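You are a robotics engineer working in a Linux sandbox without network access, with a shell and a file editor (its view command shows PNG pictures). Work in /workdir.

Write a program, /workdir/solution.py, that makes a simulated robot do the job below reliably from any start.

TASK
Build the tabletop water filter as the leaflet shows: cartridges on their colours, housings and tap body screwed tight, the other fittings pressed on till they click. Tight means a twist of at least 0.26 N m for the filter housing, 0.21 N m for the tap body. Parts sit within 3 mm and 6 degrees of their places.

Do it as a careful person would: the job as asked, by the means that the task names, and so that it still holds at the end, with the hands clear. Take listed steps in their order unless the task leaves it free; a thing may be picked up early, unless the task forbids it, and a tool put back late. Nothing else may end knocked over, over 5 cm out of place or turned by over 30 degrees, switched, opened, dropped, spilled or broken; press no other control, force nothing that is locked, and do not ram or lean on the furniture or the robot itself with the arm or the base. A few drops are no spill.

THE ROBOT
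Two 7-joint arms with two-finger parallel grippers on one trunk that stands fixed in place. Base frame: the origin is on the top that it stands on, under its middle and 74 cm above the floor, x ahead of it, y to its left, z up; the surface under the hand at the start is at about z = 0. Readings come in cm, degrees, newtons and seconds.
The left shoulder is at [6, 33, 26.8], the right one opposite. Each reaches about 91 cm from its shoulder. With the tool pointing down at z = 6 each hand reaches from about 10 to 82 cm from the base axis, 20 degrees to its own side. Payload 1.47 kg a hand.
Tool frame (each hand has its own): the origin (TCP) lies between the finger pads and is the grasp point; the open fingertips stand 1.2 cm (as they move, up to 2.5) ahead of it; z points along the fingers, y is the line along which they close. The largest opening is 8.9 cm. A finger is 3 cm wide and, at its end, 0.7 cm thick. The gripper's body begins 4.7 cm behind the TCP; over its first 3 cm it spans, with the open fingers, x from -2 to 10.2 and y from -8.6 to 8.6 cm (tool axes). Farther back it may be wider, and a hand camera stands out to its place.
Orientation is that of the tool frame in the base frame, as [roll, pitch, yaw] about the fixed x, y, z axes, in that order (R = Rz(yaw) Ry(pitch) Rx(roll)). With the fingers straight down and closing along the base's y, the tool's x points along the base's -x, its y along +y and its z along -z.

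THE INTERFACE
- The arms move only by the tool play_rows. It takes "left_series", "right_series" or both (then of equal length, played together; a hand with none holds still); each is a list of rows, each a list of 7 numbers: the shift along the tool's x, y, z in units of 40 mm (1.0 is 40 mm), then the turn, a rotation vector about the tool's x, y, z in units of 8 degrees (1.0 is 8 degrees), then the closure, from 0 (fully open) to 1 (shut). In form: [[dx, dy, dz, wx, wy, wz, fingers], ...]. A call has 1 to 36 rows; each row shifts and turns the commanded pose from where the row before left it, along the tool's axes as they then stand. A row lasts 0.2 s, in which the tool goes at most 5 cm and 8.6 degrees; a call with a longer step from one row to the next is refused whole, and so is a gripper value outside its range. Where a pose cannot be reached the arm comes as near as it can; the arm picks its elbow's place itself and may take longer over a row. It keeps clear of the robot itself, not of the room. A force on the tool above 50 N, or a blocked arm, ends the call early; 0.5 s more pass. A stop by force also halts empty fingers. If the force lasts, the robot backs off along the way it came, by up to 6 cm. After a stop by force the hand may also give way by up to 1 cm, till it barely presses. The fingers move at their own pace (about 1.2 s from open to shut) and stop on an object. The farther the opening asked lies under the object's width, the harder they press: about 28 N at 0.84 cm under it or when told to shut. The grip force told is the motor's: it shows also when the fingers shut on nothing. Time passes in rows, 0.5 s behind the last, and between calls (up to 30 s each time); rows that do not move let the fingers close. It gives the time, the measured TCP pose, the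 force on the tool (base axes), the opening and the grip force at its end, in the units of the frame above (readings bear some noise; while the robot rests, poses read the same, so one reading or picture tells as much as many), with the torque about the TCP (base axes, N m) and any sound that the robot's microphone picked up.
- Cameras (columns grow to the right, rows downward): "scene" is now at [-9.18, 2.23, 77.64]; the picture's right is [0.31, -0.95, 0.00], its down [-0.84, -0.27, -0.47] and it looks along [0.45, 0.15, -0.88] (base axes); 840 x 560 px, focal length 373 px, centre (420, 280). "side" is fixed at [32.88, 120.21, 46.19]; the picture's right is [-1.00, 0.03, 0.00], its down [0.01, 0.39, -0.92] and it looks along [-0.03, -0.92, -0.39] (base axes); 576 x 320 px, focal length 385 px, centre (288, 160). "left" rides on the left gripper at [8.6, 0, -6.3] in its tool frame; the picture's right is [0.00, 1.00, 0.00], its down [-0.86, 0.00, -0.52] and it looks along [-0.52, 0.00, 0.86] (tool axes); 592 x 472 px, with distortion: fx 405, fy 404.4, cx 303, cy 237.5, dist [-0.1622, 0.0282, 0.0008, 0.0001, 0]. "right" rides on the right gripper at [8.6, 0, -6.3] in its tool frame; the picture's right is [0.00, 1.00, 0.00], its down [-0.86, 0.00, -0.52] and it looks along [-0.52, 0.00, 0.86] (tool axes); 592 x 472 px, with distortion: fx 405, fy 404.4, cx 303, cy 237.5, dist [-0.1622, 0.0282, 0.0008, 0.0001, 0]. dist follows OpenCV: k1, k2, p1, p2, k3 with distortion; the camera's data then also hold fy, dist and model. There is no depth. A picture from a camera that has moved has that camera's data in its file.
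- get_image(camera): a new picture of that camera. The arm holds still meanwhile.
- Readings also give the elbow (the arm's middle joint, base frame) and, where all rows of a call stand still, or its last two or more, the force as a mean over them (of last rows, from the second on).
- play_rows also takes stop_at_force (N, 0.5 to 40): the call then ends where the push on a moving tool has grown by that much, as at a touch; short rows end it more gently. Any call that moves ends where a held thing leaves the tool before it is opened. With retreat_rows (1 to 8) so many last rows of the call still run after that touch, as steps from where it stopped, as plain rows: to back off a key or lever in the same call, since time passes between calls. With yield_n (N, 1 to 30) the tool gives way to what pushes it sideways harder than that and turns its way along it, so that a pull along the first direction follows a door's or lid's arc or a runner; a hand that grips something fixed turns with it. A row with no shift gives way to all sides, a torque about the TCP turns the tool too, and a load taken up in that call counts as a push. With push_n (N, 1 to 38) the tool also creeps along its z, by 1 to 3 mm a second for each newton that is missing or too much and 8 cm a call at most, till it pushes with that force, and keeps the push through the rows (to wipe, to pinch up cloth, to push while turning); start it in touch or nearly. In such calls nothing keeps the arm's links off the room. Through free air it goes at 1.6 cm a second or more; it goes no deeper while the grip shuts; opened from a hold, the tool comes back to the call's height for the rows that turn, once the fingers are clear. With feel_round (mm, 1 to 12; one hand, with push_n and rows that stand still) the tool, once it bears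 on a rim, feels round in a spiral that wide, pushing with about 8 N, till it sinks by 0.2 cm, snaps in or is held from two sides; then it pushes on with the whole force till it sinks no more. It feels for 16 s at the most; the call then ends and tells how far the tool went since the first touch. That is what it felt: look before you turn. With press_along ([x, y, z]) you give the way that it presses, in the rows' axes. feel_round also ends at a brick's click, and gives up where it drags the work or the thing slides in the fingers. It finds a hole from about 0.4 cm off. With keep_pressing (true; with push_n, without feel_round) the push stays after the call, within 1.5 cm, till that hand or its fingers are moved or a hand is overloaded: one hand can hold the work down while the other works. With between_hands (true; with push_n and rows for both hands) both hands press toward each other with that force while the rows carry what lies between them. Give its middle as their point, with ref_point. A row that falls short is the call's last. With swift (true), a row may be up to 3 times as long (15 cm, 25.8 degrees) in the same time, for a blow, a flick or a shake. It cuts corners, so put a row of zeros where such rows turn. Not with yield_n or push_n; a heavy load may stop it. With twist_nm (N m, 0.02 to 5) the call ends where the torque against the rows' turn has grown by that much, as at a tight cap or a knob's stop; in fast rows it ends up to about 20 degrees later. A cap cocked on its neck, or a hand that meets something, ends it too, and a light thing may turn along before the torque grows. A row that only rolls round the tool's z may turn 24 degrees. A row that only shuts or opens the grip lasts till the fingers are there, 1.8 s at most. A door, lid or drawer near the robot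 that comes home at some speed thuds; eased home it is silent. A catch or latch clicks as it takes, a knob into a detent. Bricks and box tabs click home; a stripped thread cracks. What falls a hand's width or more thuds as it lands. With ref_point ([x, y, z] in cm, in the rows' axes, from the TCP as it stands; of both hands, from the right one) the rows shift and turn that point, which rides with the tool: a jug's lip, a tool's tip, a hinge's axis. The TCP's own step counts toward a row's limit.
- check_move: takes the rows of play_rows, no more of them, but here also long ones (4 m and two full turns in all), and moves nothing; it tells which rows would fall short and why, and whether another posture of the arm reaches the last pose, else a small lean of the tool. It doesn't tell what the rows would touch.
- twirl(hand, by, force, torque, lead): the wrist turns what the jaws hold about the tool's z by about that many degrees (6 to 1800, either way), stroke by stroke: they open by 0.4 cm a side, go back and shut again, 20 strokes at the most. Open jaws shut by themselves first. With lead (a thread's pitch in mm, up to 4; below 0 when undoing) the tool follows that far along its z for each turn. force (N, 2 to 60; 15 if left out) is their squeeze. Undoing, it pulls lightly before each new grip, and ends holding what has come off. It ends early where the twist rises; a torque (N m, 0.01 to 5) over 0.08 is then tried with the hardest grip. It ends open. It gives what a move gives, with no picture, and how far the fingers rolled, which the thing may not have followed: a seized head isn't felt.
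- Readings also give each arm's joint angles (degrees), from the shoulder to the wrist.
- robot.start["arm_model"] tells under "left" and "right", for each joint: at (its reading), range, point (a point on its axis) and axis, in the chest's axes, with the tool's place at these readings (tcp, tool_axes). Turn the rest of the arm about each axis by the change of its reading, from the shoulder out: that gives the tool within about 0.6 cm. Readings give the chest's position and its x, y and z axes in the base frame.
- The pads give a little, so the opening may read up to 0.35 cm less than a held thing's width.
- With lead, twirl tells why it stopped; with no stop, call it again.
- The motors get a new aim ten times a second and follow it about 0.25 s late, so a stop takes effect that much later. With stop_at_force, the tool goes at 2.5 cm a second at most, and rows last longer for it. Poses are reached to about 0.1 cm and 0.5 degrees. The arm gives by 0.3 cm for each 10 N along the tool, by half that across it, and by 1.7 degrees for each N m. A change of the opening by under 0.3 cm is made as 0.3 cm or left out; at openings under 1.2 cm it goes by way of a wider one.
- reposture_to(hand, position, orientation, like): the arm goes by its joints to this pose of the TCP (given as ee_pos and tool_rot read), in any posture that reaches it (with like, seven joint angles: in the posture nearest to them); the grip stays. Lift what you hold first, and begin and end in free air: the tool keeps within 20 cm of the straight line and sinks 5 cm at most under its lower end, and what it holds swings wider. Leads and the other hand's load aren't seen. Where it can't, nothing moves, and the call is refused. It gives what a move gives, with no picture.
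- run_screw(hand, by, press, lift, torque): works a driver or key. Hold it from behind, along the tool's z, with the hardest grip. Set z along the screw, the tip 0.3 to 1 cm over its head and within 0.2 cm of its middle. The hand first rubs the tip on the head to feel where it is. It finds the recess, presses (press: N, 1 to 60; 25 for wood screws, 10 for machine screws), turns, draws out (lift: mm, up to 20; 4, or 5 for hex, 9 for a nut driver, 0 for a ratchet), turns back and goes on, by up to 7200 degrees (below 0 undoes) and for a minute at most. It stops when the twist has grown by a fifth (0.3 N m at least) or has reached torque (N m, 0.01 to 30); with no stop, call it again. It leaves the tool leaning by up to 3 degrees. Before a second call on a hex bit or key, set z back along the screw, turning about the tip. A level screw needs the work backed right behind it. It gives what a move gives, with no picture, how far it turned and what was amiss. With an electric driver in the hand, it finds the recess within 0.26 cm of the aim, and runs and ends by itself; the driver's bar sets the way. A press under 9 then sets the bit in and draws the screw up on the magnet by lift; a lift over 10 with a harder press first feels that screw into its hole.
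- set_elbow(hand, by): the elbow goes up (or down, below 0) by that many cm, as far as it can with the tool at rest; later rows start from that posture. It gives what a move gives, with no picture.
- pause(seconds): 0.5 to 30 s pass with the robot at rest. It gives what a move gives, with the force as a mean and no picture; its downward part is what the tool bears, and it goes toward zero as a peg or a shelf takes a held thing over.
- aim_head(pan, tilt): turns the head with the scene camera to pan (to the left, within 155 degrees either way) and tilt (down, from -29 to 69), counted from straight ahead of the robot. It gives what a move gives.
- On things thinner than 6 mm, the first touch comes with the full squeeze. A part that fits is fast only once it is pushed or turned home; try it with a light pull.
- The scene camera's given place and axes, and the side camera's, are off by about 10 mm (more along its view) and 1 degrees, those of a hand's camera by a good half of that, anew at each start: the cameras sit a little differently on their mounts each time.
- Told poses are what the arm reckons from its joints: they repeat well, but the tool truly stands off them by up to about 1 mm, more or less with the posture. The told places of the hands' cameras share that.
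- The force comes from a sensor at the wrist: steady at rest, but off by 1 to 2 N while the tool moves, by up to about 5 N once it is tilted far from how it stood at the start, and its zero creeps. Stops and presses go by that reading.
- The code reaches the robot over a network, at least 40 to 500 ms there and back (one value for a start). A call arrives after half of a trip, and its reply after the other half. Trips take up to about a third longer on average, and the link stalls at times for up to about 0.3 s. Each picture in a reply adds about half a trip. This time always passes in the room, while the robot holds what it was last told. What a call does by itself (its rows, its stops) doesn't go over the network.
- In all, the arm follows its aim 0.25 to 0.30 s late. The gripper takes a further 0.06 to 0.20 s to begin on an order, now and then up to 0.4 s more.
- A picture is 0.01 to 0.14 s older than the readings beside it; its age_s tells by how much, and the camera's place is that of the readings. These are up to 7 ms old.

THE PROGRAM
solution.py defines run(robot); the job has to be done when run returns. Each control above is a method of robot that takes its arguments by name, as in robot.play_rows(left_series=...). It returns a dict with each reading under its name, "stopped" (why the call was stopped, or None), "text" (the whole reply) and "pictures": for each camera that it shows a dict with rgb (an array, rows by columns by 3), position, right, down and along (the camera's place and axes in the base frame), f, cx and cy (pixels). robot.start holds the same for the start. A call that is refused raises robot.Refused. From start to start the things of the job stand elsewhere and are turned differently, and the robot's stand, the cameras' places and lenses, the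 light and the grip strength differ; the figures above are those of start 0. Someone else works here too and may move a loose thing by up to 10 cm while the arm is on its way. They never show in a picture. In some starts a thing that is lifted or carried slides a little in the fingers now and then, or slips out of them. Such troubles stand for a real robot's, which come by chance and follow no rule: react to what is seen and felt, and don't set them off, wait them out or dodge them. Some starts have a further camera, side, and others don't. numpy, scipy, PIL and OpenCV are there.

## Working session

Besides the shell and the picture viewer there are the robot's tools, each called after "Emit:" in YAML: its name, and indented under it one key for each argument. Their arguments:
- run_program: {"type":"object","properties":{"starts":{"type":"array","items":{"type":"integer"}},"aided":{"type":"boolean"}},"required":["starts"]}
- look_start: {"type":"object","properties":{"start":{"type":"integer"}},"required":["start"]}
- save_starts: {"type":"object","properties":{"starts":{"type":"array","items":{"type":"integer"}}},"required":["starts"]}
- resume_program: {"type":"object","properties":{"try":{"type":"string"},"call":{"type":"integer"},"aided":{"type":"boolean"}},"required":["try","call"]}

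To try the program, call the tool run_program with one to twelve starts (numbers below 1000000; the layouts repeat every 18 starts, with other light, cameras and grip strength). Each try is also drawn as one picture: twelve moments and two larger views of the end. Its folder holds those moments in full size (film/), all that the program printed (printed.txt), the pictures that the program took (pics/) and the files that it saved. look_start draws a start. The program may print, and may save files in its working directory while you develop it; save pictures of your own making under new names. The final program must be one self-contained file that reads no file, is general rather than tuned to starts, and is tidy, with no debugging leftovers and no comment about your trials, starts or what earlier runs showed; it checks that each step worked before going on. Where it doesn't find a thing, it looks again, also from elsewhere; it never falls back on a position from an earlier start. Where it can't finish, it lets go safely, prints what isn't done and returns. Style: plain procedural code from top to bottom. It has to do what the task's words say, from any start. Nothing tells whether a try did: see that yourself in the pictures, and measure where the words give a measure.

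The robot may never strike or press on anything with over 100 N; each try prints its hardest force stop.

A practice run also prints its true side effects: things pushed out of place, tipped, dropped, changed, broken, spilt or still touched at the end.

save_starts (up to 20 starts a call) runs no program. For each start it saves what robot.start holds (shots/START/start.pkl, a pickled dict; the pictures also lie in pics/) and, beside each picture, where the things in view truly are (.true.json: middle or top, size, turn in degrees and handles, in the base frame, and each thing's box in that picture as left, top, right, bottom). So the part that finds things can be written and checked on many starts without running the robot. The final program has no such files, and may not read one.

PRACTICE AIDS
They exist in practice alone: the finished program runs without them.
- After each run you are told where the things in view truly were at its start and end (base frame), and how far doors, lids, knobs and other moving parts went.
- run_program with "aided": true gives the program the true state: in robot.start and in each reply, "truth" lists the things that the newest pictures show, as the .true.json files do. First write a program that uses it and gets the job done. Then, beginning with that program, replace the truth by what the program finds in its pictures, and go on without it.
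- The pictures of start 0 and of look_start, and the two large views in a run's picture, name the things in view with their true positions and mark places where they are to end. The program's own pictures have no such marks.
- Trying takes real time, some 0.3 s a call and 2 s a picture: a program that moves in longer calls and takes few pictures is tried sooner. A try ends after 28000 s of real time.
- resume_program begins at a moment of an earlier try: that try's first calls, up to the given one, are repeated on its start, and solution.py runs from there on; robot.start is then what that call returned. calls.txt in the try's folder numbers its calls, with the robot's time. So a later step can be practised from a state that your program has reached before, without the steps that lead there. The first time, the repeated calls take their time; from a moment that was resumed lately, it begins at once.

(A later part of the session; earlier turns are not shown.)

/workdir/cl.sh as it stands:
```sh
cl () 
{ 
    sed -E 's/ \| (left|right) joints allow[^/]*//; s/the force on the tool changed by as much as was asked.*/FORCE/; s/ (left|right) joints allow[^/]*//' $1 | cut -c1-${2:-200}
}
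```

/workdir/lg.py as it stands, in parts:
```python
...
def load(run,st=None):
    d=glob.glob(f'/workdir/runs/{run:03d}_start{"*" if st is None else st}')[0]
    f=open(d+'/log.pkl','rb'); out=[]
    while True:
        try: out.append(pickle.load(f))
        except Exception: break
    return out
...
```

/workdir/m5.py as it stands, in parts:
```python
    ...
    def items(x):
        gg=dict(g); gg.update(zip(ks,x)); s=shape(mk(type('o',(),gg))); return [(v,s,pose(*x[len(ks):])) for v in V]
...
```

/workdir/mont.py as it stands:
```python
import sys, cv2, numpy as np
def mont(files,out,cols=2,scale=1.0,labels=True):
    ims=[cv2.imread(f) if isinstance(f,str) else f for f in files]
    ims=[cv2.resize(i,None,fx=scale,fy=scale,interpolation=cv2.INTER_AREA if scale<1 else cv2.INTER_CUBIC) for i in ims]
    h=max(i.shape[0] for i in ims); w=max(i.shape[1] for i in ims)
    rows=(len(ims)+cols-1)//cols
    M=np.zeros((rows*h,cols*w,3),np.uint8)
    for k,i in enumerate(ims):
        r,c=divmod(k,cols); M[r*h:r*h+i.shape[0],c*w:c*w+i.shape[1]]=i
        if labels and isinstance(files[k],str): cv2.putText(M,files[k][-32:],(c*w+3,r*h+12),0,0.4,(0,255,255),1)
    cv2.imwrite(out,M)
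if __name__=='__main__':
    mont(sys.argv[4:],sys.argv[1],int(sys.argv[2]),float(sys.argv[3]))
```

```bash
cd /workdir; . ./cl.sh; cl runs/009_start16/notes.txt 170 | grep -E '^[0-9]' | grep -v ERROR | awk 'NR<=62 || $1>560' | cut -c1-170
```

```text
42 97 things [base ring  peg t spout housi housi housi green yello miner ring ring ring red e orang flow  gauge drip  black tap w tap b drip ]
42 97 PLAN ring left True 15.0 15.1 0.80 0.80 [26.4 43.6 1.20]
45 110 see ring 0.79 [-0.09 -0.10 0.02 -0.08 -0.05 -0.96]
46 114 down ring -0.16 [0.13 0.08 0.13 -0.08 0.01 0.10] None
47 116 grip ring 0.36 25.3
51 122 held ring 0.81 [0.14 0.19 -0.05 0.36 0.58 -0.35] | 0.82 [0.20 0.17 -0.08 0.78 0.60 0.55]
51 122 base base 0.56 [-0.04 -0.01 0.04 -0.02 -0.01 -0.05]
52 126 touch ring -0.03 [-0.05 -0.07] [-0.10 0.20 -0.10] 
55 129 base base 0.66 [0.02 -0.01 -0.02 0 -0.02 -0.06]
55 129 PLAN ring right True 15.0 15.0 0.80 0.80 [26.4 35.0 1.20]
64 154 see ring 0.73 [0.38 -0.56 0 0.01 -0.09 0.88]
65 158 down ring -0.27 [-0.08 0.01 0.25 0.19 -0.06 -0.10] None
66 160 grip ring 0.43 25.7
68 164 held ring 0.77 [-0.35 -0.21 -0.04 -5.39 -4.90 -5.08] | 0.79 [-0.37 -0.28 -0.04 -6.69 -5.53 -5.26]
68 164 base base 0.77 [0.05 -0.08 -0.02 -0.01 0.01 0.04]
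70 167 held ring 0.80 [0.04 -0.07 0 -0.47 -0.44 -1.44] | 0.80 [0.03 -0.11 0.07 -0.41 -1.04 -2.16]
70 167 base base 0.70 [-0.02 0.01 -0.03 -0.01 0 -0.02]
71 171 touch ring -0.02 [0.01 0.07] [0.20 -0.30 -0.80] 
74 174 base base 0.68 [0.02 0.02 0.01 0 0 0.02]
74 174 PLAN drip well right True 15.0 14.8 6.60 0.80 [35.5 -40.5 0.50]
77 186 see drip well 0.39 [-0.01 -0.25 -0.01 -0.20 -0.02 0.39]
78 190 down drip well -0.08 [0.05 0.04 0.06 -0.25 -0.10 0.10] None
79 192 grip drip well 6.61 27.0
81 199 held drip well 0.35 [-0.08 -0.02 0.03 0.05 -1.38 0.93] | 0.42 [-0.15 0.04 0.10 -0.57 -2.43 -0.56]
81 199 base base 0.65 [-0.05 -0.03 0.04 0 0 -0.02]
82 203 touch drip well 0.45 [0.07 0.05] [-0.60 -0.50 0.30] 
83 204 push 7 [0.40 -0.80 3.40] [0 0.02 -0.03] 
84 206 push 11 [-1.70 -0.40 8.50] [0 0.03 -0.05] 
86 209 felt drip well 0.44 [0.06 0.08] 
88 212 touch drip well 0.48 [0.19 -0.01] [-0.50 -0.50 0.10] 
89 214 push 7 [-0.70 -0.40 4.00] [0.04 0.02 -0.04] 
90 215 push 11 [-1.90 0.20 8.60] [0.08 0.05 -0.07] 
92 218 felt drip well 0.46 [0.31 0.01] 
94 222 touch drip well 0.30 [-0.26 -0.07] [-0.70 -0.70 -0.40] 
95 224 push 7 [0.20 0.10 0] [-0.01 0.02 -0.15] 
96 225 push 11 [-1.30 -0.60 5.70] [0.04 0.05 -0.30] 
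98 229 felt drip well 0.01 [-0.21 -0.02] 
101 232 base base 0.75 [-0.01 0.02 0.02 0 0 -0.01]
101 232 PLAN mineral cartridge right False 45.9 45.0 3.20 0.50 [50.4 -4.01 1.61]
106 242 see mineral cartridge 0.80 [-0.02 0.01 0.08 0.10 -0.09 -0.01]
107 246 down mineral cartridge 0.05 [0.04 0.01 -0.04 0.21 -0.09 -0.19] None
108 249 grip mineral cartridge 3.17 28.6
110 255 held mineral cartridge 0.54 [-0.04 0 0.04 0 -0.29 0.24] | 0.55 [-0.06 0 0.05 0.01 -1.07 0.43]
111 259 set mineral cartridge 0.11
113 263 PLAN mineral cartridge right True 0 0.20 3.20 0.80 [18.3 -1.16 0.01]
115 266 see mineral cartridge 0.70 [0.04 -0.09 0.03 0.05 0.05 2.94]
116 271 down mineral cartridge -0.03 [0.09 0.01 0.03 0.02 -0.07 -0.08] None
117 273 grip mineral cartridge 3.17 27.5
121 279 held mineral cartridge 0.67 [0 0 -0.09 0.13 -0.18 -0.42] | 0.67 [0.03 0 -0.12 0.17 -0.41 -0.81]
121 279 base base 0.78 [0.03 0.01 -0.05 0 -0.01 0.05]
122 283 touch mineral cartridge 1.27 [0.05 0.06] [0.60 0.10 -0.50] 
123 284 push 7 [-0.70 1.30 2.30] [0.02 -0.04 -0.02] 
124 285 push 11 [-1.70 0.30 5.90] [0.03 0 -0.23] 
126 288 felt mineral cartridge 1.08 [0.07 0.05] 
128 292 touch mineral cartridge 1.34 [0.12 0.04] [-0.80 -0.80 -0.40] 
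129 294 push 7 [-2.10 -0.70 5.20] [0.05 0.03 0.02] 
130 295 push 11 [-1.50 -0.60 3.70] [0.03 0.03 -0.15] 
132 299 felt mineral cartridge 1.13 [0.23 0.12] 
134 302 touch mineral cartridge 1.52 [-0.13 0.07] [0.10 -0.50 -0.10] 
135 304 push 7 [-1.10 -0.80 4.10] [0.03 0.02 0] 
136 305 push 11 [2.30 -0.30 3.00] [0.11 0.06 -0.13] 
138 308 felt mineral cartridge 1.43 [-0.02 0.13] 
565 1078 see mineral cartridge 0.60 [-0.02 0 0.04 0.07 -0.15 4.56]
566 1082 down mineral cartridge -0.09 [0.01 0 0.09 0.02 -0.06 0.31] None
567 1084 grip mineral cartridge 3.17 27.5
568 1086 LOST it has slipped out of the fingers/ stopped in row 4 (right hand): the held thing left the tool; the commanded pose is now the measured one
570 1089 PLAN mineral cartridge left False 0 0 3.20 0.80 [13.9 1.82 1.61]
578 1113 see mineral cartridge 0.61 [-0.07 0.01 0.07 -0.04 0.29 0.01]
579 1118 down mineral cartridge -0.06 [0.06 -0.05 0.06 -0.19 -0.19 -0.19] None
580 1120 grip mineral cartridge 3.11 28.1
582 1122 held mineral cartridge 0.34 [-0.01 0.01 -0.03 0 0.50 -0.08] | 0.34 [-0.01 0.01 -0.02 0 0.62 -0.10]
583 1126 set mineral cartridge 0.10
585 1130 PLAN mineral cartridge right False 30.0 60.0 3.20 0.80 [15.9 -3.87 1.61]
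594 1151 see mineral cartridge 0.68 [-0.08 -0.02 -0.08 0 -0.04 0]
595 1156 down mineral cartridge 0.05 [0 0.07 -0.06 -0.16 0.06 0.08] None
596 1158 grip mineral cartridge 3.11 28.3
600 1166 held mineral cartridge 0.31 [-0.03 0 -0.07 0 -0.07 0.18] | 0.35 [-0.14 -0.01 0.37 0 4.31 0.95]
601 1170 set mineral cartridge 0.04
603 1173 PLAN drip grid right True 15.0 14.9 1.30 0.80 [35.5 -31.2 0.50]
607 1182 see drip grid 0.68 [0.12 -0.08 0.06 0.01 -0.40 -0.11]
608 1186 down drip grid 0.02 [0.02 0.13 -0.03 0.07 0.24 -0.19] None
609 1188 grip drip grid 1.28 27.9
613 1193 held drip grid 0.63 [-0.01 -0.01 -0.09 -0.24 -0.51 -0.15] | 0.65 [0.03 0 -0.15 -0.10 -1.14 -0.02]
613 1193 base base 0.52 [0.13 0.02 0.02 0 0 0.30]
614 1199 touch drip grid 0.17 [0.11 0.08] [-0.20 -0.80 0.80] 
617 1202 base base 0.50 [0 -0.01 0 0 0 0]
617 1202 PLAN flow knob right True 0 0.18 2.80 0.80 [46.9 -12.1 0.01]
619 1206 see flow knob 0.64 [-0.10 -0.04 0.01 -0.02 0.01 -2.57]
620 1210 down flow knob 0.01 [0.01 -0.01 -0.01 0.01 0.22 -0.03] None
621 1212 grip flow knob 2.81 28.2
623 1216 held flow knob 0.66 [-0.05 0 -0.03 0.03 -0.19 -0.05] | 0.68 [0.08 0 0.01 -0.19 -10.2 -0.51]
623 1216 base base 0.82 [0.06 0.02 0.01 0.01 0 -0.26]
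624 1220 touch flow knob 0.15 [0 0] [-0.30 -1.00 0] 
625 1222 push 11 [-1.50 -2.20 5.80] [0.02 0.01 -0.02] 
626 1223 push 16 [-4.10 -5.20 11.7] [-0.01 -0.04 -0.14] snap
630 1228 base base 0.83 [-0.02 0 -0.01 0 0 0.01]
630 1228 PLAN gauge left True 0 0.18 4.00 0.80 [17.7 -11.9 0.01]
638 1249 see gauge 0.50 [-0.07 0.30 0.06 4.39 1.35 4.10]
639 1252 down gauge -0.08 [-0.01 0.05 0.08 0.03 -0.23 0.37] None
640 1254 grip gauge 3.96 27.8
641 1256 LOST it has slipped out of the fingers/ stopped in row 5 (left hand): the held thing left the tool; the commanded pose is now the measured one
643 1258 PLAN gauge left True 0 0.18 4.00 0.80 [17.3 -12.0 0.01]
645 1262 see gauge 0.52 [-0.16 0.21 0.06 4.08 1.38 0.01]
646 1266 down gauge -0.04 [-0.01 -0.03 0.04 -0.05 0.16 0.03] None
647 1268 grip gauge 4.00 26.9
649 1272 held gauge 0.37 [0.06 0.03 0.01 0.04 0.62 -0.05] | 0.70 [0 0.01 -0.04 0.68 4.12 -0.97]
649 1272 base base 0.68 [0.02 0.07 -0.02 -0.01 0.01 -0.01]
650 1277 touch gauge 0.22 [0.01 -0.05] [0.30 0.10 0] 
651 1278 push 11 [-2.00 2.40 7.10] [0.01 0 -0.02] 
652 1280 push 16 [-2.50 3.40 13.2] [0.01 0 -0.03] 
653 1281 push 20 [-4.00 4.90 18.2] [0.01 0 -0.04] 
654 1282 push 24 [-4.90 4.10 19.9] [0.02 0 -0.05] 
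655 1284 push 27 [-4.00 4.90 21.1] [0.01 0 -0.17] snap
659 1288 base base 0.65 [0 -0.02 -0.01 0 0 0]
```

```bash
cd /workdir; . ./cl.sh; cl runs/009_start17/notes.txt 190 | grep -E '^[0-9]' | cut -c1-190; grep -v -E '^[0-9]' runs/009_start17/notes.txt | head -20 | cut -c1-150
```

```text
44 98 things [base ring  peg t spout housi housi housi green yello miner ring ring ring red e orang flow  gauge drip  black tap w tap b drip ]
44 98 PLAN ring right True 0 0.09 0.80 0.80 [21.3 21.4 1.20]
50 124 see ring 0.72 [0.02 -0.06 0 0.09 -0.03 -0.06]
51 128 down ring -0.08 [0 0.03 0.08 -0.39 -0.19 -0.29] None
52 130 grip ring 0.80 28.0
54 133 held ring 0.74 [-0.06 -0.06 -0.03 -2.05 0.89 0.88] | 0.74 [-0.04 -0.06 -0.03 -2.10 0.95 1.30]
54 133 base base 0.66 [-0.02 -0.03 0.01 0 0 -0.24]
55 136 touch ring 0 [0.01 -0.02] [0.20 0.10 0.10] 
58 139 base base 0.73 [-0.01 -0.01 0.02 0 0 -0.03]
58 139 ERROR ring TypeError('list indices must be integers or slices, not numpy.bool') ile "solution.py", line 1859, in move
58 139 PLAN tap washer right True 15.0 15.1 3.80 0.80 [21.2 -45.8 1.20]
63 149 see tap washer 0.57 [-0.13 0.05 -0.04 -0.23 -0.22 -1.59]
64 153 down tap washer 0.02 [0.03 -0.01 -0.02 0.05 -0.31 0.06] None
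65 155 grip tap washer 3.68 28.1
70 162 held tap washer 0.41 [-0.12 -0.02 0.01 -0.02 0.61 -0.10] | 0.65 [-0.18 -0.03 0.17 -0.26 3.59 0.46]
70 162 base base 0.66 [0.03 0.04 0 0 0 0.07]
71 166 touch tap washer 1.02 [0.07 -0.03] [0.80 0.80 0.50] 
72 167 push 7 [-1.20 -1.20 4.00] [-0.01 0.01 -0.05] 
73 168 push 11 [-1.30 -1.20 0.20] [-0.05 -0.01 -0.39] 
75 172 felt tap washer 0.05 [-0.01 -0.03] 
78 175 base base 0.72 [-0.01 0.01 -0.02 0 0 -0.04]
78 175 ERROR tap washer TypeError('list indices must be integers or slices, not numpy.bool') ile "solution.py", line 1859, in move
78 175 PLAN tap body right False 0 0 6.30 0.80 [24.4 -57.5 1.40]
83 185 see tap body 0.67 [-0.02 -0.55 0.24 -4.24 0.12 0]
84 189 down tap body 0 [0.02 -0.08 0 0.18 0.30 0.10] None
85 191 grip tap body 6.40 27.3
86 193 LOST it has slipped out of the fingers/ stopped in row 4 (right hand): the held thing left the tool; the commanded pose is now the measured one
114 254 ERROR tap body Trouble('no hand finds a way to move it')  
114 254 PLAN orange elbow left False 20.9 20.8 2.80 0.80 [4.65 -6.83 0.90]
120 272 see orange elbow 0.67 [-0.01 -0.02 -0.10 -0.53 0.46 -1.41]
121 276 down orange elbow 0.03 [0 -0.01 -0.04 0.03 -0.13 -0.31] None
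122 277 grip orange elbow 2.80 28.4
124 282 held orange elbow 0.74 [-0.09 0.02 -0.01 0.37 0.58 -1.99] | 0.80 [0 0.04 -0.13 1.04 1.81 -2.06]
125 286 set orange elbow 0.05
127 290 PLAN orange elbow right False 21.0 70.0 2.80 0.80 [12.0 -2.73 0.91]
136 311 see orange elbow 0.62 [0.01 -0.05 -0.04 -1.18 1.57 -1.50]
137 315 down orange elbow 0.05 [0.09 -0.05 -0.09 -0.18 -0.12 0.15] None
138 317 grip orange elbow 2.80 28.0
140 322 held orange elbow 0.65 [-0.08 0.03 -0.03 0.17 0.02 -1.99] | 0.63 [-0.06 0.04 -0.06 0.54 0.25 -1.99]
141 326 set orange elbow 0.03
143 330 PLAN orange elbow right True 0 0.09 1.80 0.80 [27.3 22.8 0.51]
148 340 see orange elbow 0.80 [0.03 0.08 0 0.07 0.04 2.15]
149 343 down orange elbow -0.04 [-0.05 -0.01 0.04 0.14 -0.13 0.08] None
150 345 grip orange elbow 1.80 27.6
152 349 held orange elbow 0.47 [0.02 0 0.02 0.02 0.10 0.38] | 0.47 [0 0 0.04 0.03 0.06 0.37]
152 349 base base 0.72 [0.01 0.06 0.02 0 0 -0.04]
153 353 touch orange elbow 1.07 [0.04 0.02] [0.30 -0.20 -0.20] 
154 354 push 7 [0 0.10 0.20] [-0.01 -0.01 -0.20] 
155 355 push 11 [0.10 0 0.20] [0 0 -0.51] 
157 359 felt orange elbow 0.06 [0.05 0.03] 
158 360 push 11 [-1.00 -2.60 5.90] [0.03 0.02 -0.01] 
159 362 push 16 [-0.90 -4.00 11.6] [0.02 0.02 -0.02] 
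160 363 push 20 [-1.70 -5.90 16.0] [0.02 0.02 -0.04] 
161 364 push 24 [-2.90 -7.50 21.4] [0.04 -0.01 -0.11] snap
165 368 base base 0.74 [-0.01 -0.02 0.01 0 0 -0.01]
165 368 ERROR orange elbow TypeError('list indices must be integers or slices, not numpy.bool') ile "solution.py", line 1859, in move
165 368 PLAN spout right True 0.14 0.08 1.20 0.80 [38.5 -40.9 0.52]
169 376 see spout 0.50 [0.25 0.04 -0.02 0.06 0.05 -0.57]
170 381 down spout -0.04 [-0.02 -0.01 0.04 0.19 -0.07 -0.02] None
171 383 grip spout 1.24 27.8
172 385 LOST it has slipped out of the fingers/ stopped in row 4 (right hand): the held thing left the tool; the commanded pose is now the measured one
201 444 ERROR spout Trouble('no hand finds a way to move it')  
    fit(thing, way)
    ~~~^^^^^^^^^^^^
  File "solution.py", line 1799, in fit
    seated = in_place(thing, way)
  File "solution.py", line 1782, in in_place
    thing["pose"], quality, _ = fits[fits[1][1] > 1.1 * fits[0][1]]
                                ~~~~^^^^^^^^^^^^^^^^^^^^^^^^^^^^^^^
TypeError: list indices must be integers or slices, not numpy.bool
 right joints allow a turn about the tool's z of: [200.0, -150.0]
    fit(thing, way)
    ~~~^^^^^^^^^^^^
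  File "solution.py", line 1799, in fit
    seated = in_place(thing, way)
  File "solution.py", line 1782, in in_place
    thing["pose"], quality, _ = fits[fits[1][1] > 1.1 * fits[0][1]]
                                ~~~~^^^^^^^^^^^^^^^^^^^^^^^^^^^^^^^
TypeError: list indices must be integers or slices, not numpy.bool
 right joints allow a turn about the tool's z of: [180.0, -180.0]
    fit(thing, way)
    ~~~^^^^^^^^^^^^
```

```bash
cd /workdir; cat > t24.py <<'E'
from dv import *
import sys
run,st,a,b=map(int,sys.argv[1:5]); L=lg.load(run,st)
for i in range(a,b+1):
    n,kw,r,cpu=L[i]
    if isinstance(r,str): print(i,n,'REFUSED',r[:200]); continue
    h=kw.get('hand') or kw.get('camera') or ('left' if 'left_series' in kw else 'right')
    if n=='get_image': print(i,n,h); continue
    rows=kw.get(h+'_series',[])
    print(i,n,h,'%.1f'%r['t'],len(rows),'rows',{k:v for k,v in kw.items() if not k.endswith('series') and k not in('hand','position','orientation','like')},r[h+'_ee_pos'],r[h+'_tool_rot'],'F',r[h+'_contact_force'],'op',r[h+'_opening'],r[h+'_gripper_force'],r.get('heard') or '',(r['stopped'] or '')[:70])
    if len(sys.argv)>5: print(np.array(rows)[:8])
E
python3 t24.py 9 17 84 88; python3 t24.py 9 17 86 86 v;  python3 t24.py 9 17 170 173; python3 t24.py 9 16 566 569; python3 t24.py 9 16 639 642; tail -30 runs/009_start17/printed.txt | cut -c1-300
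```

```text
84 play_rows right 188.9 11 rows {'stop_at_force': 6} [21.32, -56.26, 2.89] [-179.7, -0.3, -101.8] F [0.2, 0.1, 0.0] op 7.88 0.1  
85 play_rows right 191.2 1 rows {} [21.33, -56.27, 2.91] [-179.7, -0.3, -101.8] F [0.4, 0.1, 0.3] op 6.4 27.3  
86 play_rows right 193.1 4 rows {} [21.31, -56.26, 15.84] [-179.7, -0.3, -101.8] F [0.0, -0.1, -0.1] op 5.08 1.3  stopped in row 4 (right hand): the held thing left the tool; the comma
87 play_rows right 195.7 8 rows {} [23.49, -59.62, 25.04] [-180.0, 0.2, -56.7] F [0.2, -0.1, -0.2] op 8.88 0.0 thud, thud, thud 
88 get_image right
86 play_rows right 193.1 4 rows {} [21.31, -56.26, 15.84] [-179.7, -0.3, -101.8] F [0.0, -0.1, -0.1] op 5.08 1.3  stopped in row 4 (right hand): the held thing left the tool; the comma
[[ 0.01 -0.01 -1.08  0.    0.    0.    1.  ]
 [ 0.01 -0.01 -1.08  0.    0.    0.    1.  ]
 [ 0.01 -0.01 -1.08  0.    0.    0.    1.  ]
 [ 0.    0.    0.    0.    0.    0.    1.  ]]
170 play_rows right 381.3 16 rows {'stop_at_force': 6} [38.5, -41.93, 8.95] [180.0, 0.0, 90.1] F [0.1, -0.1, 0.1] op 2.76 0.2  
171 play_rows right 383.1 1 rows {} [38.52, -41.93, 8.98] [179.9, 0.0, 90.2] F [0.2, -0.2, 0.1] op 1.24 27.8  
172 play_rows right 384.7 4 rows {} [38.53, -41.89, 21.42] [179.8, 0.0, 90.2] F [0.1, -0.1, 0.1] op 0.0 19.8  stopped in row 4 (right hand): the held thing left the tool; the comma
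173 play_rows right 388.7 15 rows {} [42.37, -45.73, 25.02] [-179.9, 0.0, -19.2] F [0.1, -0.2, -0.1] op 8.88 0.1  
566 play_rows right 1082.1 14 rows {'stop_at_force': 6} [18.28, -1.24, 7.62] [180.0, -0.1, -16.2] F [0.4, -0.2, -0.6] op 4.84 0.1  
567 play_rows right 1083.8 1 rows {} [18.29, -1.23, 7.65] [-179.9, -0.1, -16.2] F [0.3, -0.3, -0.5] op 3.17 27.5  
568 play_rows right 1085.5 4 rows {} [18.26, -1.18, 20.58] [-179.8, -0.3, -16.1] F [0.2, -0.2, -0.5] op 0.0 8.7  stopped in row 4 (right hand): the held thing left the tool; the comma
569 play_rows right 1089.2 13 rows {} [19.72, 2.52, 25.03] [-180.0, -0.2, 68.7] F [0.3, -0.2, -0.9] op 8.87 0.1  
639 play_rows left 1252.5 10 rows {'stop_at_force': 6} [17.69, -11.86, 4.07] [179.6, 4.8, -76.6] F [0.1, -0.4, -0.4] op 5.6 0.1  
640 play_rows left 1254.3 1 rows {} [17.7, -11.88, 4.1] [179.6, 4.8, -76.6] F [0.2, -0.3, -0.3] op 3.96 27.8  
641 play_rows left 1256.3 11 rows {} [21.71, -7.89, 17.37] [-179.9, 3.6, -72.4] F [0.2, -0.3, -1.0] op 0.0 16.4  stopped in row 5 (left hand): the held thing left the tool; the comman
642 play_rows left 1258.1 4 rows {} [23.09, -11.51, 24.99] [180.0, -0.1, -69.0] F [0.3, -0.5, -0.6] op 7.52 0.1  
ERR ring TypeError('list indices must be integers or slices, not nump
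ERR tap washer TypeError('list indices must be integers or slices, not nump
ERR tap body Trouble('no hand finds a way to move it')
ERR orange elbow TypeError('list indices must be integers or slices, not nump
ERR spout Trouble('no hand finds a way to move it')
454 1230 36
```

View /workdir/runs/009_start17/film.png

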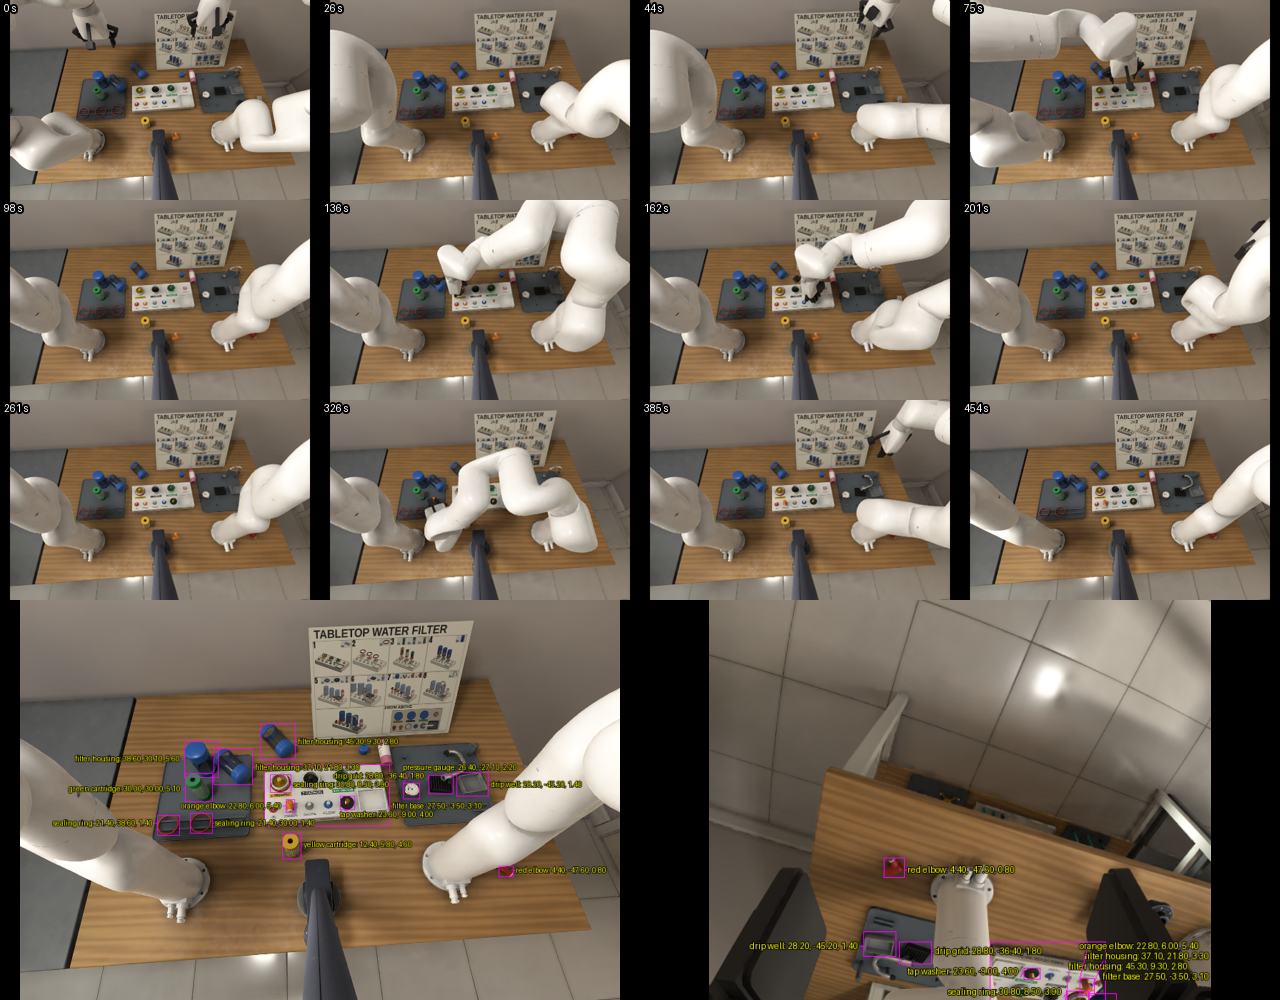

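```bash
cd /workdir; . ./cl.sh; for s in 12 13 14; do echo == $s; cl runs/008_start$s/notes.txt 170 | grep -E '^[0-9]' | grep -A9 -E 'PLAN (mineral cartridge|spout) [a-z]* True' | cut -c1-150 | head -24; done; cl runs/009_start16/notes.txt 170 | grep -E 'touch mineral|felt mineral' | awk '$1<230' | cut -c1-100 | tail -22
```

```text
== 12
== 13
87 223 PLAN mineral cartridge left True 0 0.18 3.20 0.80 [14.3 0.18 0.01]
89 227 see mineral cartridge 0.44 [0.12 -0.07 0.03 0.05 -0.02 -2.78]
90 230 down mineral cartridge 0.05 [-0.12 -0.01 -0.05 0.09 -0.06 -0.12] None
91 232 grip mineral cartridge 3.17 27.9
93 235 held mineral cartridge 0.51 [0.15 0 -0.09 -0.25 -0.42 0.11] | 0.51 [0.15 0 -0.10 -0.27 -0.47 0.35]
93 235 base base 0.46 [-0.01 -0.02 -0.01 0 0 -0.01]
94 238 touch mineral cartridge 1.10 [-0.01 -0.03]/ stopped in row 10 (left hand): FORCE
95 255 feel/ the left tool went since the first touch: [-0.07, 0.15, -0.55] [-6.70 -4.90 7.90]
97 258 felt mineral cartridge 0.49 [-0.02 0.09]
98 259 press 8 0.51 / stopped in row 6 (left hand): FORCE
--
162 380 PLAN spout right True 0 0.18 1.20 0.80 [42.4 -26.5 0.50]
164 387 see spout 0.29 [-0.47 -0.85 0 0.07 -0.03 3.82]
164 387 LOST the spout is not where it was/ stops so far: 1, the hardest at 52 N
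166 390 PLAN spout right True 0 0.18 1.20 0.80 [42.5 -20.7 0.02]
168 394 see spout 0.27 [0.35 0.21 0.03 0.11 0.02 5.65]
168 394 LOST the spout is not where it was/ stops so far: 1, the hardest at 52 N
170 397 PLAN spout right True 0 0.18 1.20 0.80 [42.5 -20.7 -0.01]
172 401 see spout 0.25 [0.25 0.52 -0.22 0.02 -0.03 0.23]
172 401 LOST the spout is not where it was/ stops so far: 1, the hardest at 52 N
174 404 PLAN spout right True 0 0.18 1.20 0.80 [42.6 -20.6 0.50]
176 408 see spout 0.26 [0.45 0.35 0 -0.01 -0.01 3.82]
177 412 down spout -0.07 [-0.03 -0.07 0.07 -0.11 0.11 -0.07] None
178 413 grip spout 1.23 27.7
== 14
164 493 PLAN mineral cartridge right True 0 0.05 3.20 0.80 [42.3 -11.8 0.01]
166 497 see mineral cartridge 0.57 [-0.01 -0.02 0 -0.08 0.07 -1.06]
167 502 down mineral cartridge 0.01 [0.04 -0.04 -0.01 0 0.08 0.07] None
168 504 grip mineral cartridge 3.15 27.7
170 507 held mineral cartridge 0.44 [0.01 -0.01 -0.03 0.14 -0.44 -0.15] | 0.43 [0.02 -0.01 -0.04 0.16 -0.49 -0.37]
170 507 base base 0.50 [-0.04 -0.02 -0.01 0 0 0]
171 511 touch mineral cartridge 1.19 [0.03 -0.01]/ stops so far: 1, the hardest at 50 N / stopped in row 10 (right hand): FORCE
172 529 feel/ the right tool went since the first touch: [0.26, 0.17, -0.56] / stops so far: 1, the hardest at 50 N [-5.20 3.20 8.30]
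174 532 felt mineral cartridge 0.54 [0.24 0.21]
175 534 press 8 0.56 / stops so far: 1, the hardest at 50 N / stopped in row 6 (right hand): FORCE
--
182 551 PLAN mineral cartridge left True 0 0.05 3.20 0.80 [36.6 10.2 3.76]
185 565 see mineral cartridge 0.50 [-0.51 0.64 0.62 -0.22 -0.25 3.13]
186 570 down mineral cartridge -0.03 [0.05 -0.01 0.03 0.27 0.15 0.28] None
187 571 grip mineral cartridge 3.15 28.0
189 573 held mineral cartridge 0.50 [-0.01 0 -0.03 -0.22 -0.40 -0.03] | 0.50 [0 0 -0.04 -0.23 -0.44 0.04]
189 573 base base 0.56 [0.12 -0.05 0.07 0 0.01 -0.07]
190 577 touch mineral cartridge 1.15 [0.03 0.05]/ stops so far: 1, the hardest at 50 N / stopped in row 10 (left hand): FORCE
191 595 feel/ the left tool went since the first touch: [0.01, 0.02, -0.56] / stops so far: 1, the hardest at 50 N [-5.40 0.10 7.20]
193 598 felt mineral cartridge 0.53 [0.08 0.02]
194 600 press 8 0.54 / stops so far: 1, the hardest at 50 N / stopped in row 6 (left hand): FORCE
140 312 touch mineral cartridge 1.16 [0.14 0.13] [0.50 -0.90 0.40] 
144 318 felt mineral cartridge 1.08 [0.17 0.18] 
146 322 touch mineral cartridge 1.52 [0.02 -0.18] [0 -0.70 -0.10] 
150 328 felt mineral cartridge 1.35 [0 -0.04] 
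152 332 touch mineral cartridge 1.40 [-0.09 0.16] [0.60 -0.50 -0.50] 
156 338 felt mineral cartridge 1.18 [0.08 0.11] 
158 341 touch mineral cartridge 1.50 [0.13 -0.18] [-0.50 1.00 -0.20] 
162 348 felt mineral cartridge 1.35 [0.16 0] 
176 378 touch mineral cartridge 1.24 [0.04 0.07] [0.10 -0.70 -0.70] 
180 384 felt mineral cartridge 1.11 [0.05 0.09] 
182 387 touch mineral cartridge 1.28 [0.15 0.09] [-1.50 -0.30 -0.80] 
186 393 felt mineral cartridge 1.13 [0.18 0.08] 
188 397 touch mineral cartridge 1.34 [-0.07 0.10] [1.30 -0.80 -0.40] 
192 403 felt mineral cartridge 1.15 [-0.01 0.08] 
194 407 touch mineral cartridge 1.27 [0.12 0.16] [-0.20 -0.50 -1.30] 
198 413 felt mineral cartridge 1.14 [0.14 0.12] 
200 417 touch mineral cartridge 1.44 [0 -0.10] [0.40 0.80 -0.30] 
204 423 felt mineral cartridge 1.13 [0.05 0.02] 
206 427 touch mineral cartridge 1.34 [0.03 0.13] [0.80 -0.60 -0.30] 
210 433 felt mineral cartridge 0.86 [0.03 0.14] 
212 436 touch mineral cartridge 1.34 [0.11 -0.07] [-0.20 0 -0.60] 
216 443 felt mineral cartridge 1.10 [0.10 0.02] 
```

```bash
cd /workdir; python3 -c "
from mont import mont
mont(['runs/009_start16/o/%s.jpg'%n for n in ('0115_see','0121_held','0166_held','0400_base')],'v/a.png',2,1.0)"
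```

```text
(no output)
```

View /workdir/v/a.png

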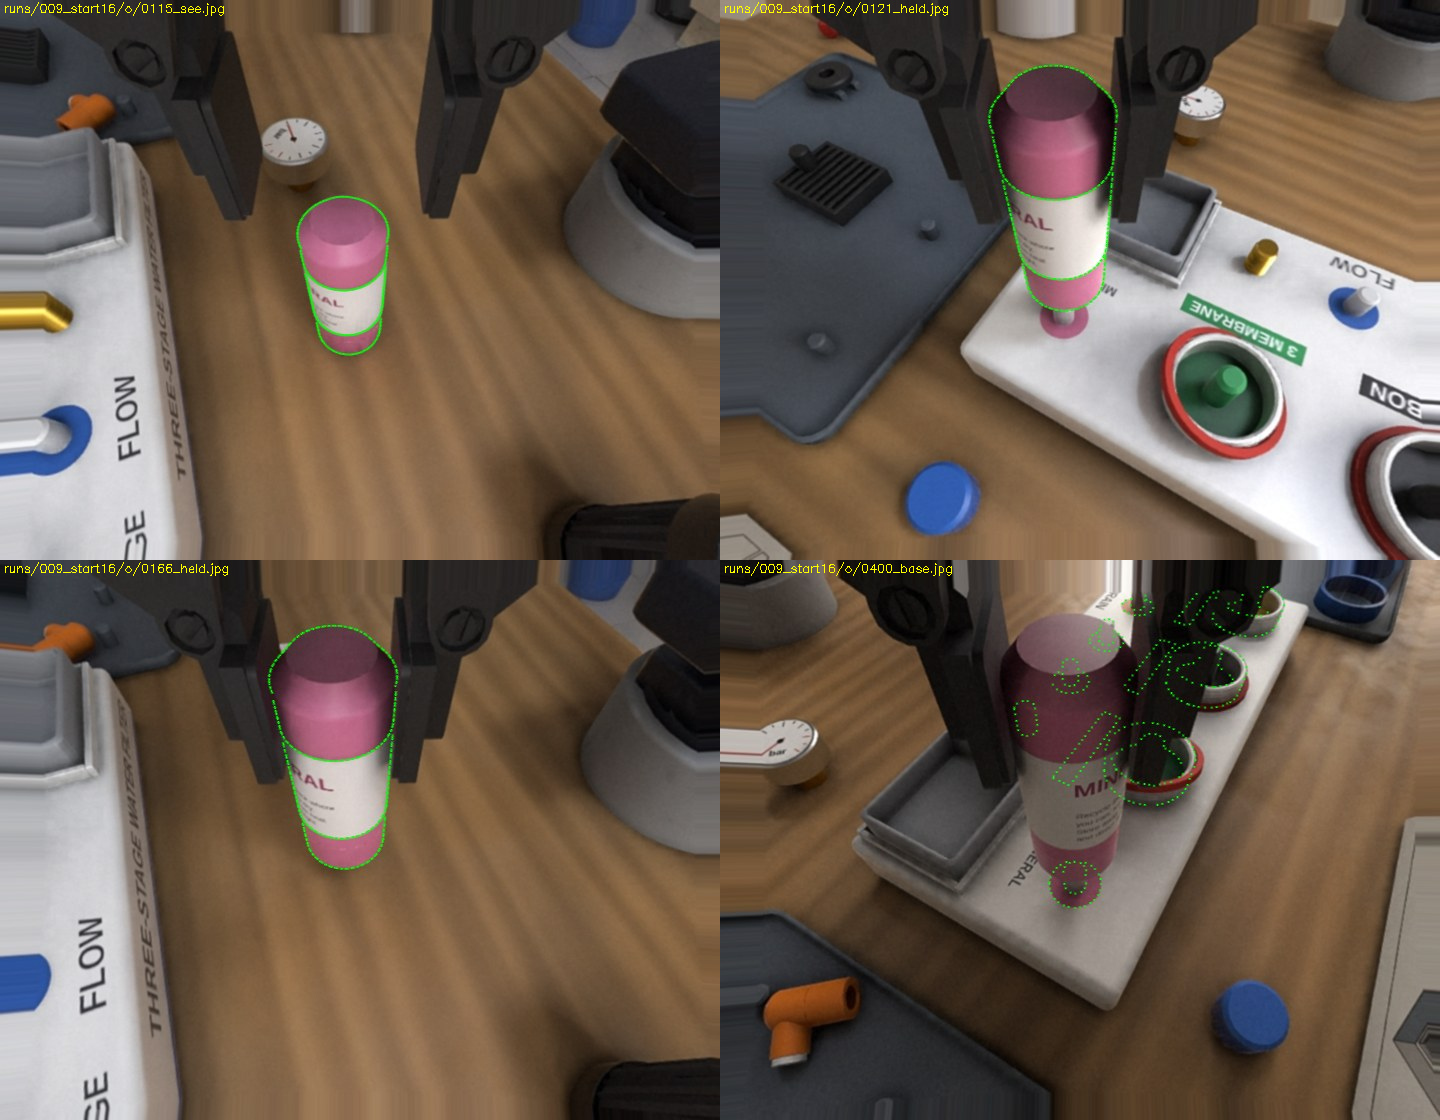

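```bash
cd /workdir; . ./cl.sh; cl runs/008_start13/notes.txt 150 | awk '$1>=97 && $1<=112' | cut -c1-150;  cl runs/008_start14/notes.txt 150 | awk '$1>=174 && $1<=204' | cut -c1-130; python3 t24.py 9 16 122 138 | cut -c1-150; ls runs/008_start13/o runs/008_start14/o | tr '\n' ' '
```

```text
97 258 felt mineral cartridge 0.49 [-0.02 0.09]
98 259 press 8 0.51 / stopped in row 6 (left hand): FORCE
99 261 press 13 0.45 / stopped in row 6 (left hand): FORCE
100 263 press 18 0.36 
101 266 press 24 -0.06 snap/ heard: snap / stopped in row 8 (left hand): FORCE
104 268 base base 0.51 [0 0.05 0.03 0 0 0.02]
104 268 after mineral cartridge 0.47 [0 -0.06 0.01 -0.16 -0.42 -0.20] true None
104 268 PLAN drip grid right True 0 0.18 1.30 0.80 [34.2 -15.8 0.50]
108 281 see drip grid 0.58 [0.11 0.34 0.32 4.43 -2.22 0.90]
109 284 down drip grid -0.04 [-0.08 0.10 0.04 0.31 -0.04 0.19] None
110 285 grip drip grid 1.28 27.8
112 288 held drip grid 0.29 [-0.11 0.03 -0.06 0.71 1.54 -1.14] | 0.33 [-0.28 0.02 0.35 0 0.78 -1.20]
112 288 base base 0.41 [-0.08 0.07 0.07 0 0 -1.09]
174 532 felt mineral cartridge 0.54 [0.24 0.21]
175 534 press 8 0.56 / stops so far: 1, the hardest at 50 N / stopped in row 6 (right hand): FORCE
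176 537 press 13 0.55 / stops so far: 1, the hardest at 50 N / stopped in row 6 (right hand): FORCE
177 539 press 18 0.56 / stops so far: 1, the hardest at 50 N / stopped in row 7 (right hand): FORCE
178 542 press 24 0.49 / stops so far: 1, the hardest at 50 N [-2.50 -3.40 21.7]
179 545 press 30 -0.15 / stops so far: 1, the hardest at 50 N [-1.80 -4.10 32.5]
181 549 TROUBLE the right hand did not get there: None/ stops so far: 1, the hardest at 50 N
182 551 PLAN mineral cartridge left True 0 0.05 3.20 0.80 [36.6 10.2 3.76]
185 565 see mineral cartridge 0.50 [-0.51 0.64 0.62 -0.22 -0.25 3.13]
186 570 down mineral cartridge -0.03 [0.05 -0.01 0.03 0.27 0.15 0.28] None
187 571 grip mineral cartridge 3.15 28.0
189 573 held mineral cartridge 0.50 [-0.01 0 -0.03 -0.22 -0.40 -0.03] | 0.50 [0 0 -0.04 -0.23 -0.44 0.04]
189 573 base base 0.56 [0.12 -0.05 0.07 0 0.01 -0.07]
190 577 touch mineral cartridge 1.15 [0.03 0.05]/ stops so far: 1, the hardest at 50 N / stopped in row 10 (left hand): FORCE
191 595 feel/ the left tool went since the first touch: [0.01, 0.02, -0.56] / stops so far: 1, the hardest at 50 N [-5.40 0.10 7.2
193 598 felt mineral cartridge 0.53 [0.08 0.02]
194 600 press 8 0.54 / stops so far: 1, the hardest at 50 N / stopped in row 6 (left hand): FORCE
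195 603 press 13 0.55 / stops so far: 1, the hardest at 50 N / stopped in row 6 (left hand): FORCE
196 605 press 18 0.12 snap/ heard: snap / stops so far: 1, the hardest at 50 N / stopped in row 7 (left hand): FORCE
199 609 base base 0.59 [0.01 -0.04 0.04 -0.01 0 0.05]
199 609 after mineral cartridge 0.45 [-0.03 0.03 0.17 2.01 -1.57 -0.07] true None
122 play_rows right 282.6 16 rows {'stop_at_force': 4} [37.57, -11.28, 12.54] [179.9, 0.1, 29.9] F [0.6, 0.1, -0.5] op 3.17 28.3  stopped in row 10 (r
123 play_rows right 284.0 2 rows {} [37.59, -11.32, 12.52] [-179.8, 0.0, 29.9] F [-0.1, 1.4, 1.8] op 3.17 27.9  
124 play_rows right 285.4 2 rows {} [37.6, -11.28, 12.31] [-179.9, 0.2, 29.9] F [-1.1, 0.4, 5.4] op 3.17 28.0  
125 play_rows right 286.6 1 rows {} [37.59, -11.31, 12.34] [-179.8, 0.0, 30.0] F [-0.3, 2.2, 1.1] op 3.17 28.0  
126 play_rows right 288.5 9 rows {'stop_at_force': 4} [37.59, -11.29, 12.35] [-179.9, 0.1, 29.9] F [-0.1, 1.1, 1.4] op 3.17 28.2  stopped in row 5 (ri
127 play_rows right 289.9 2 rows {} [37.58, -11.41, 12.92] [179.9, 0.2, 29.9] F [0.0, -0.6, -0.9] op 3.17 27.5  
128 play_rows right 292.1 12 rows {'stop_at_force': 4} [37.64, -11.3, 12.61] [-179.9, -0.4, 29.4] F [-0.8, -0.8, -0.4] op 3.17 28.1  stopped in row 6 
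129 play_rows right 293.6 2 rows {} [37.69, -11.27, 12.63] [-179.8, -0.1, 29.5] F [-2.9, -1.5, 4.8] op 3.17 27.8  
130 play_rows right 295.1 2 rows {} [37.67, -11.27, 12.46] [-179.8, -0.2, 29.5] F [-2.3, -1.4, 3.3] op 3.17 28.0  
131 play_rows right 296.3 1 rows {} [37.68, -11.27, 12.45] [-179.8, -0.2, 29.5] F [-2.5, -0.6, 1.0] op 3.17 27.9  
132 play_rows right 298.6 10 rows {'stop_at_force': 4} [37.75, -11.22, 12.4] [-179.7, -0.1, 29.4] F [-0.5, -0.6, 1.2] op 3.17 27.8  stopped in row 6 (
133 play_rows right 300.1 2 rows {} [37.74, -11.34, 12.86] [-179.8, -0.2, 29.4] F [0.0, -0.5, -1.0] op 3.17 27.8  
134 play_rows right 302.1 12 rows {'stop_at_force': 4} [37.39, -11.27, 12.79] [179.9, -0.3, 29.6] F [0.1, -0.5, -0.1] op 3.17 27.7  stopped in row 5 (
135 play_rows right 303.5 2 rows {} [37.42, -11.25, 12.79] [179.9, -0.3, 29.6] F [-1.0, -1.3, 4.0] op 3.17 27.9  
136 play_rows right 305.0 2 rows {} [37.5, -11.21, 12.66] [179.8, -0.9, 29.5] F [2.4, -0.8, 2.9] op 3.17 27.6  
137 play_rows right 306.2 1 rows {} [37.5, -11.22, 12.7] [179.8, -0.6, 29.6] F [2.2, -0.6, 0.3] op 3.17 27.7  
138 play_rows right 308.2 11 rows {'stop_at_force': 4} [37.5, -11.21, 12.7] [179.8, -0.4, 29.7] F [1.3, -0.6, 0.8] op 3.17 27.4  stopped in row 5 (rig
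runs/008_start13/o: 0080_see.jpg 0084_held.jpg 0089_see.jpg 0093_held.jpg 0104_after.jpg 0108_see.jpg 0112_base.jpg 0112_held.jpg 0121_after.jpg 0164_see.jpg 0168_see.jpg 0172_see.jpg 0176_see.jpg 0180_held.jpg 0193_see.jpg 0201_see.jpg  runs/008_start14/o: 0040_see.jpg 0044_held.jpg 0046_held.jpg 0050_after.jpg 0056_see.jpg 0060_held.jpg 0068_after.jpg 0070_see.jpg 0075_held.jpg 0082_see.jpg 0086_held.jpg 0096_after.jpg 0101_see.jpg 0105_held.jpg 0121_see.jpg 0125_base.jpg 0125_held.jpg 0132_held.jpg 0134_held.jpg 0139_see.jpg 0143_held.jpg 0145_held.jpg 0155_after.jpg 0157_see.jpg 0161_held.jpg 0166_see.jpg 0170_held.jpg 0185_see.jpg 0189_held.jpg 0199_after.jpg 
```

```bash
cd /workdir; python3 -c "
from mont import mont
mont(['runs/009_start16/o/%s.jpg'%n for n in ('0106_see','0110_held','0578_see','0594_see')],'v/a.png',2,.9)"
```

```text
(no output)
```

View /workdir/v/a.png

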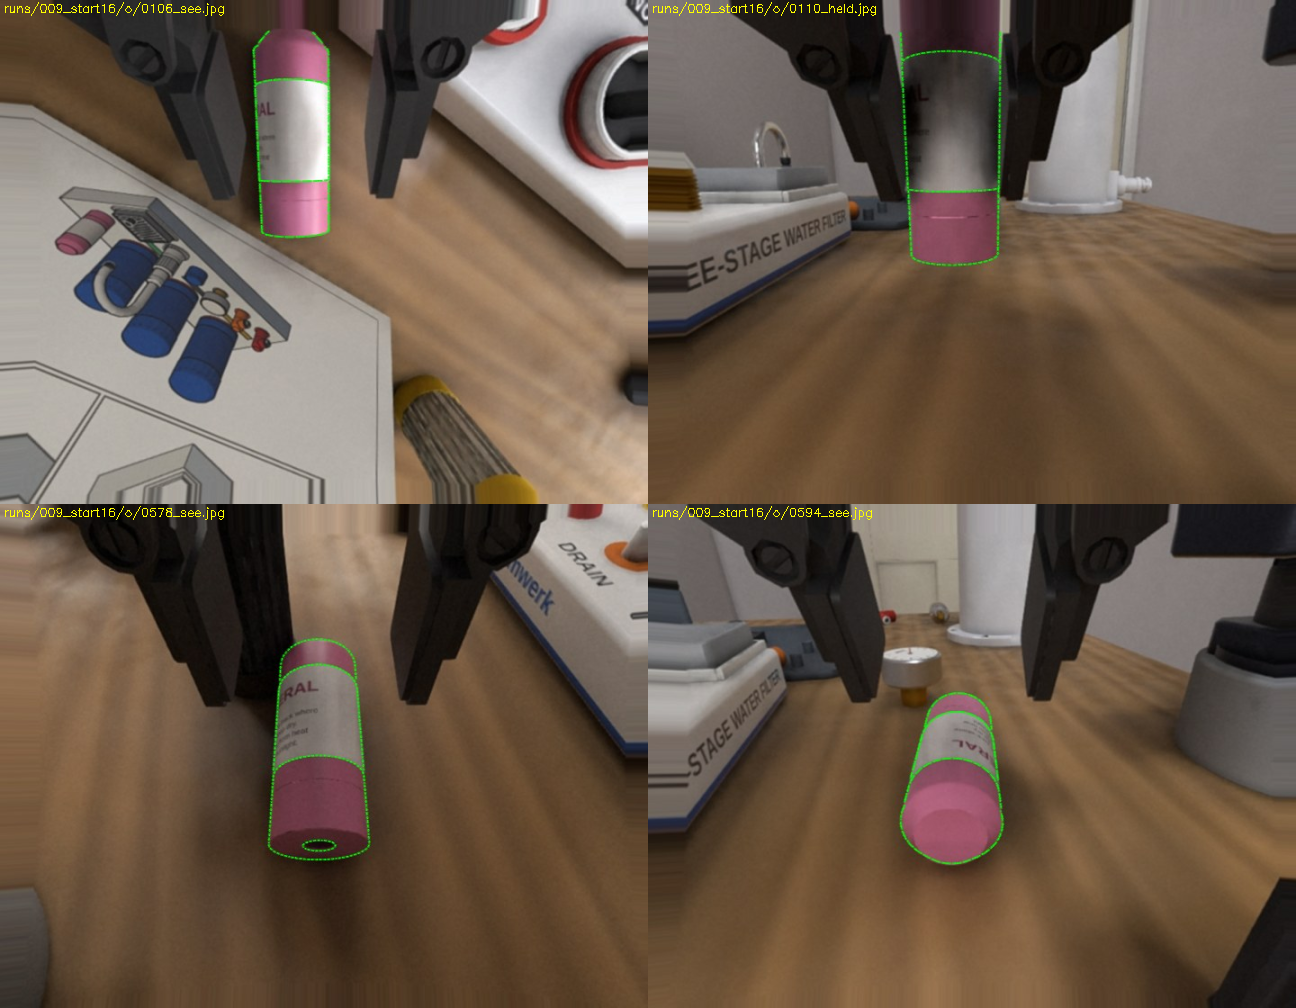

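```bash
cd /workdir; . ./cl.sh; cl runs/009_start15/notes.txt 150 | grep -E '^[0-9]' | grep -A16 'PLAN spout' | cut -c1-150; ls runs/009_start15/o runs/009_start17/o | tr '\n' ' '; python3 -c "
from mont import mont
import glob
a=sorted(glob.glob('runs/009_start15/o/*'))[-2:]
mont(a+['runs/009_start17/o/0169_see.jpg','runs/008_start13/o/0164_see.jpg'],'v/a.png',2,1)"
```

```text
184 401 PLAN spout right True 0.09 0.06 1.20 0.80 [38.5 -41.0 0.49]
187 407 see spout 0.42 [0.46 0.05 0 0.01 0.16 -2.43]
188 411 down spout -0.07 [0.01 0.01 0.07 0.32 -0.17 0.21] None
189 412 grip spout 1.25 28.1
193 417 held spout 0.49 [0.10 -0.03 0.01 0.13 0.22 -0.72] | 0.61 [0.01 -0.05 1.11 0.16 -0.90 -2.40]
193 417 base base 0.78 [0.04 0.02 0 0 0 0.03]
195 419 held spout 0.62 [0.01 0 0 -0.15 0.03 0.02] | 0.63 [0.05 0 -0.10 -0.23 0.11 -0.09]
195 419 base base 0.79 [0 0.02 -0.02 0 0 -0.03]
196 423 touch spout 0.27 [0.05 -0.02] [-0.40 -0.40 0.80] 
197 424 push 11 [-1.30 -1.90 6.00] [0.03 0.02 0] 
198 425 push 16 [-2.40 -2.30 11.5] [0.03 0.01 0.01] 
199 426 push 20 [-1.80 -3.00 14.6] [0.08 0.07 -0.03] 
200 427 push 24 [-2.50 -2.60 19.2] [0.08 0.14 -0.04] 
201 428 push 27 [-3.40 -1.70 22.1] [0.13 0.21 -0.06] 
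207 438 bear spout -0.35 0.06
208 439 push 15 [-0.20 0 0.30] [0.05 -0.01 -0.44] 
209 440 push 24 [0 -0.10 0.20] [0.07 0.02 -1.15] 
runs/009_start15/o: 0050_see.jpg 0054_held.jpg 0067_see.jpg 0073_held.jpg 0079_see.jpg 0083_held.jpg 0085_held.jpg 0107_see.jpg 0114_held.jpg 0143_see.jpg 0149_held.jpg 0160_see.jpg 0164_held.jpg 0187_see.jpg 0193_held.jpg 0195_held.jpg  runs/009_start17/o: 0050_see.jpg 0054_held.jpg 0063_see.jpg 0070_held.jpg 0083_see.jpg 0120_see.jpg 0124_held.jpg 0136_see.jpg 0140_held.jpg 0148_see.jpg 0152_held.jpg 0169_see.jpg 
```

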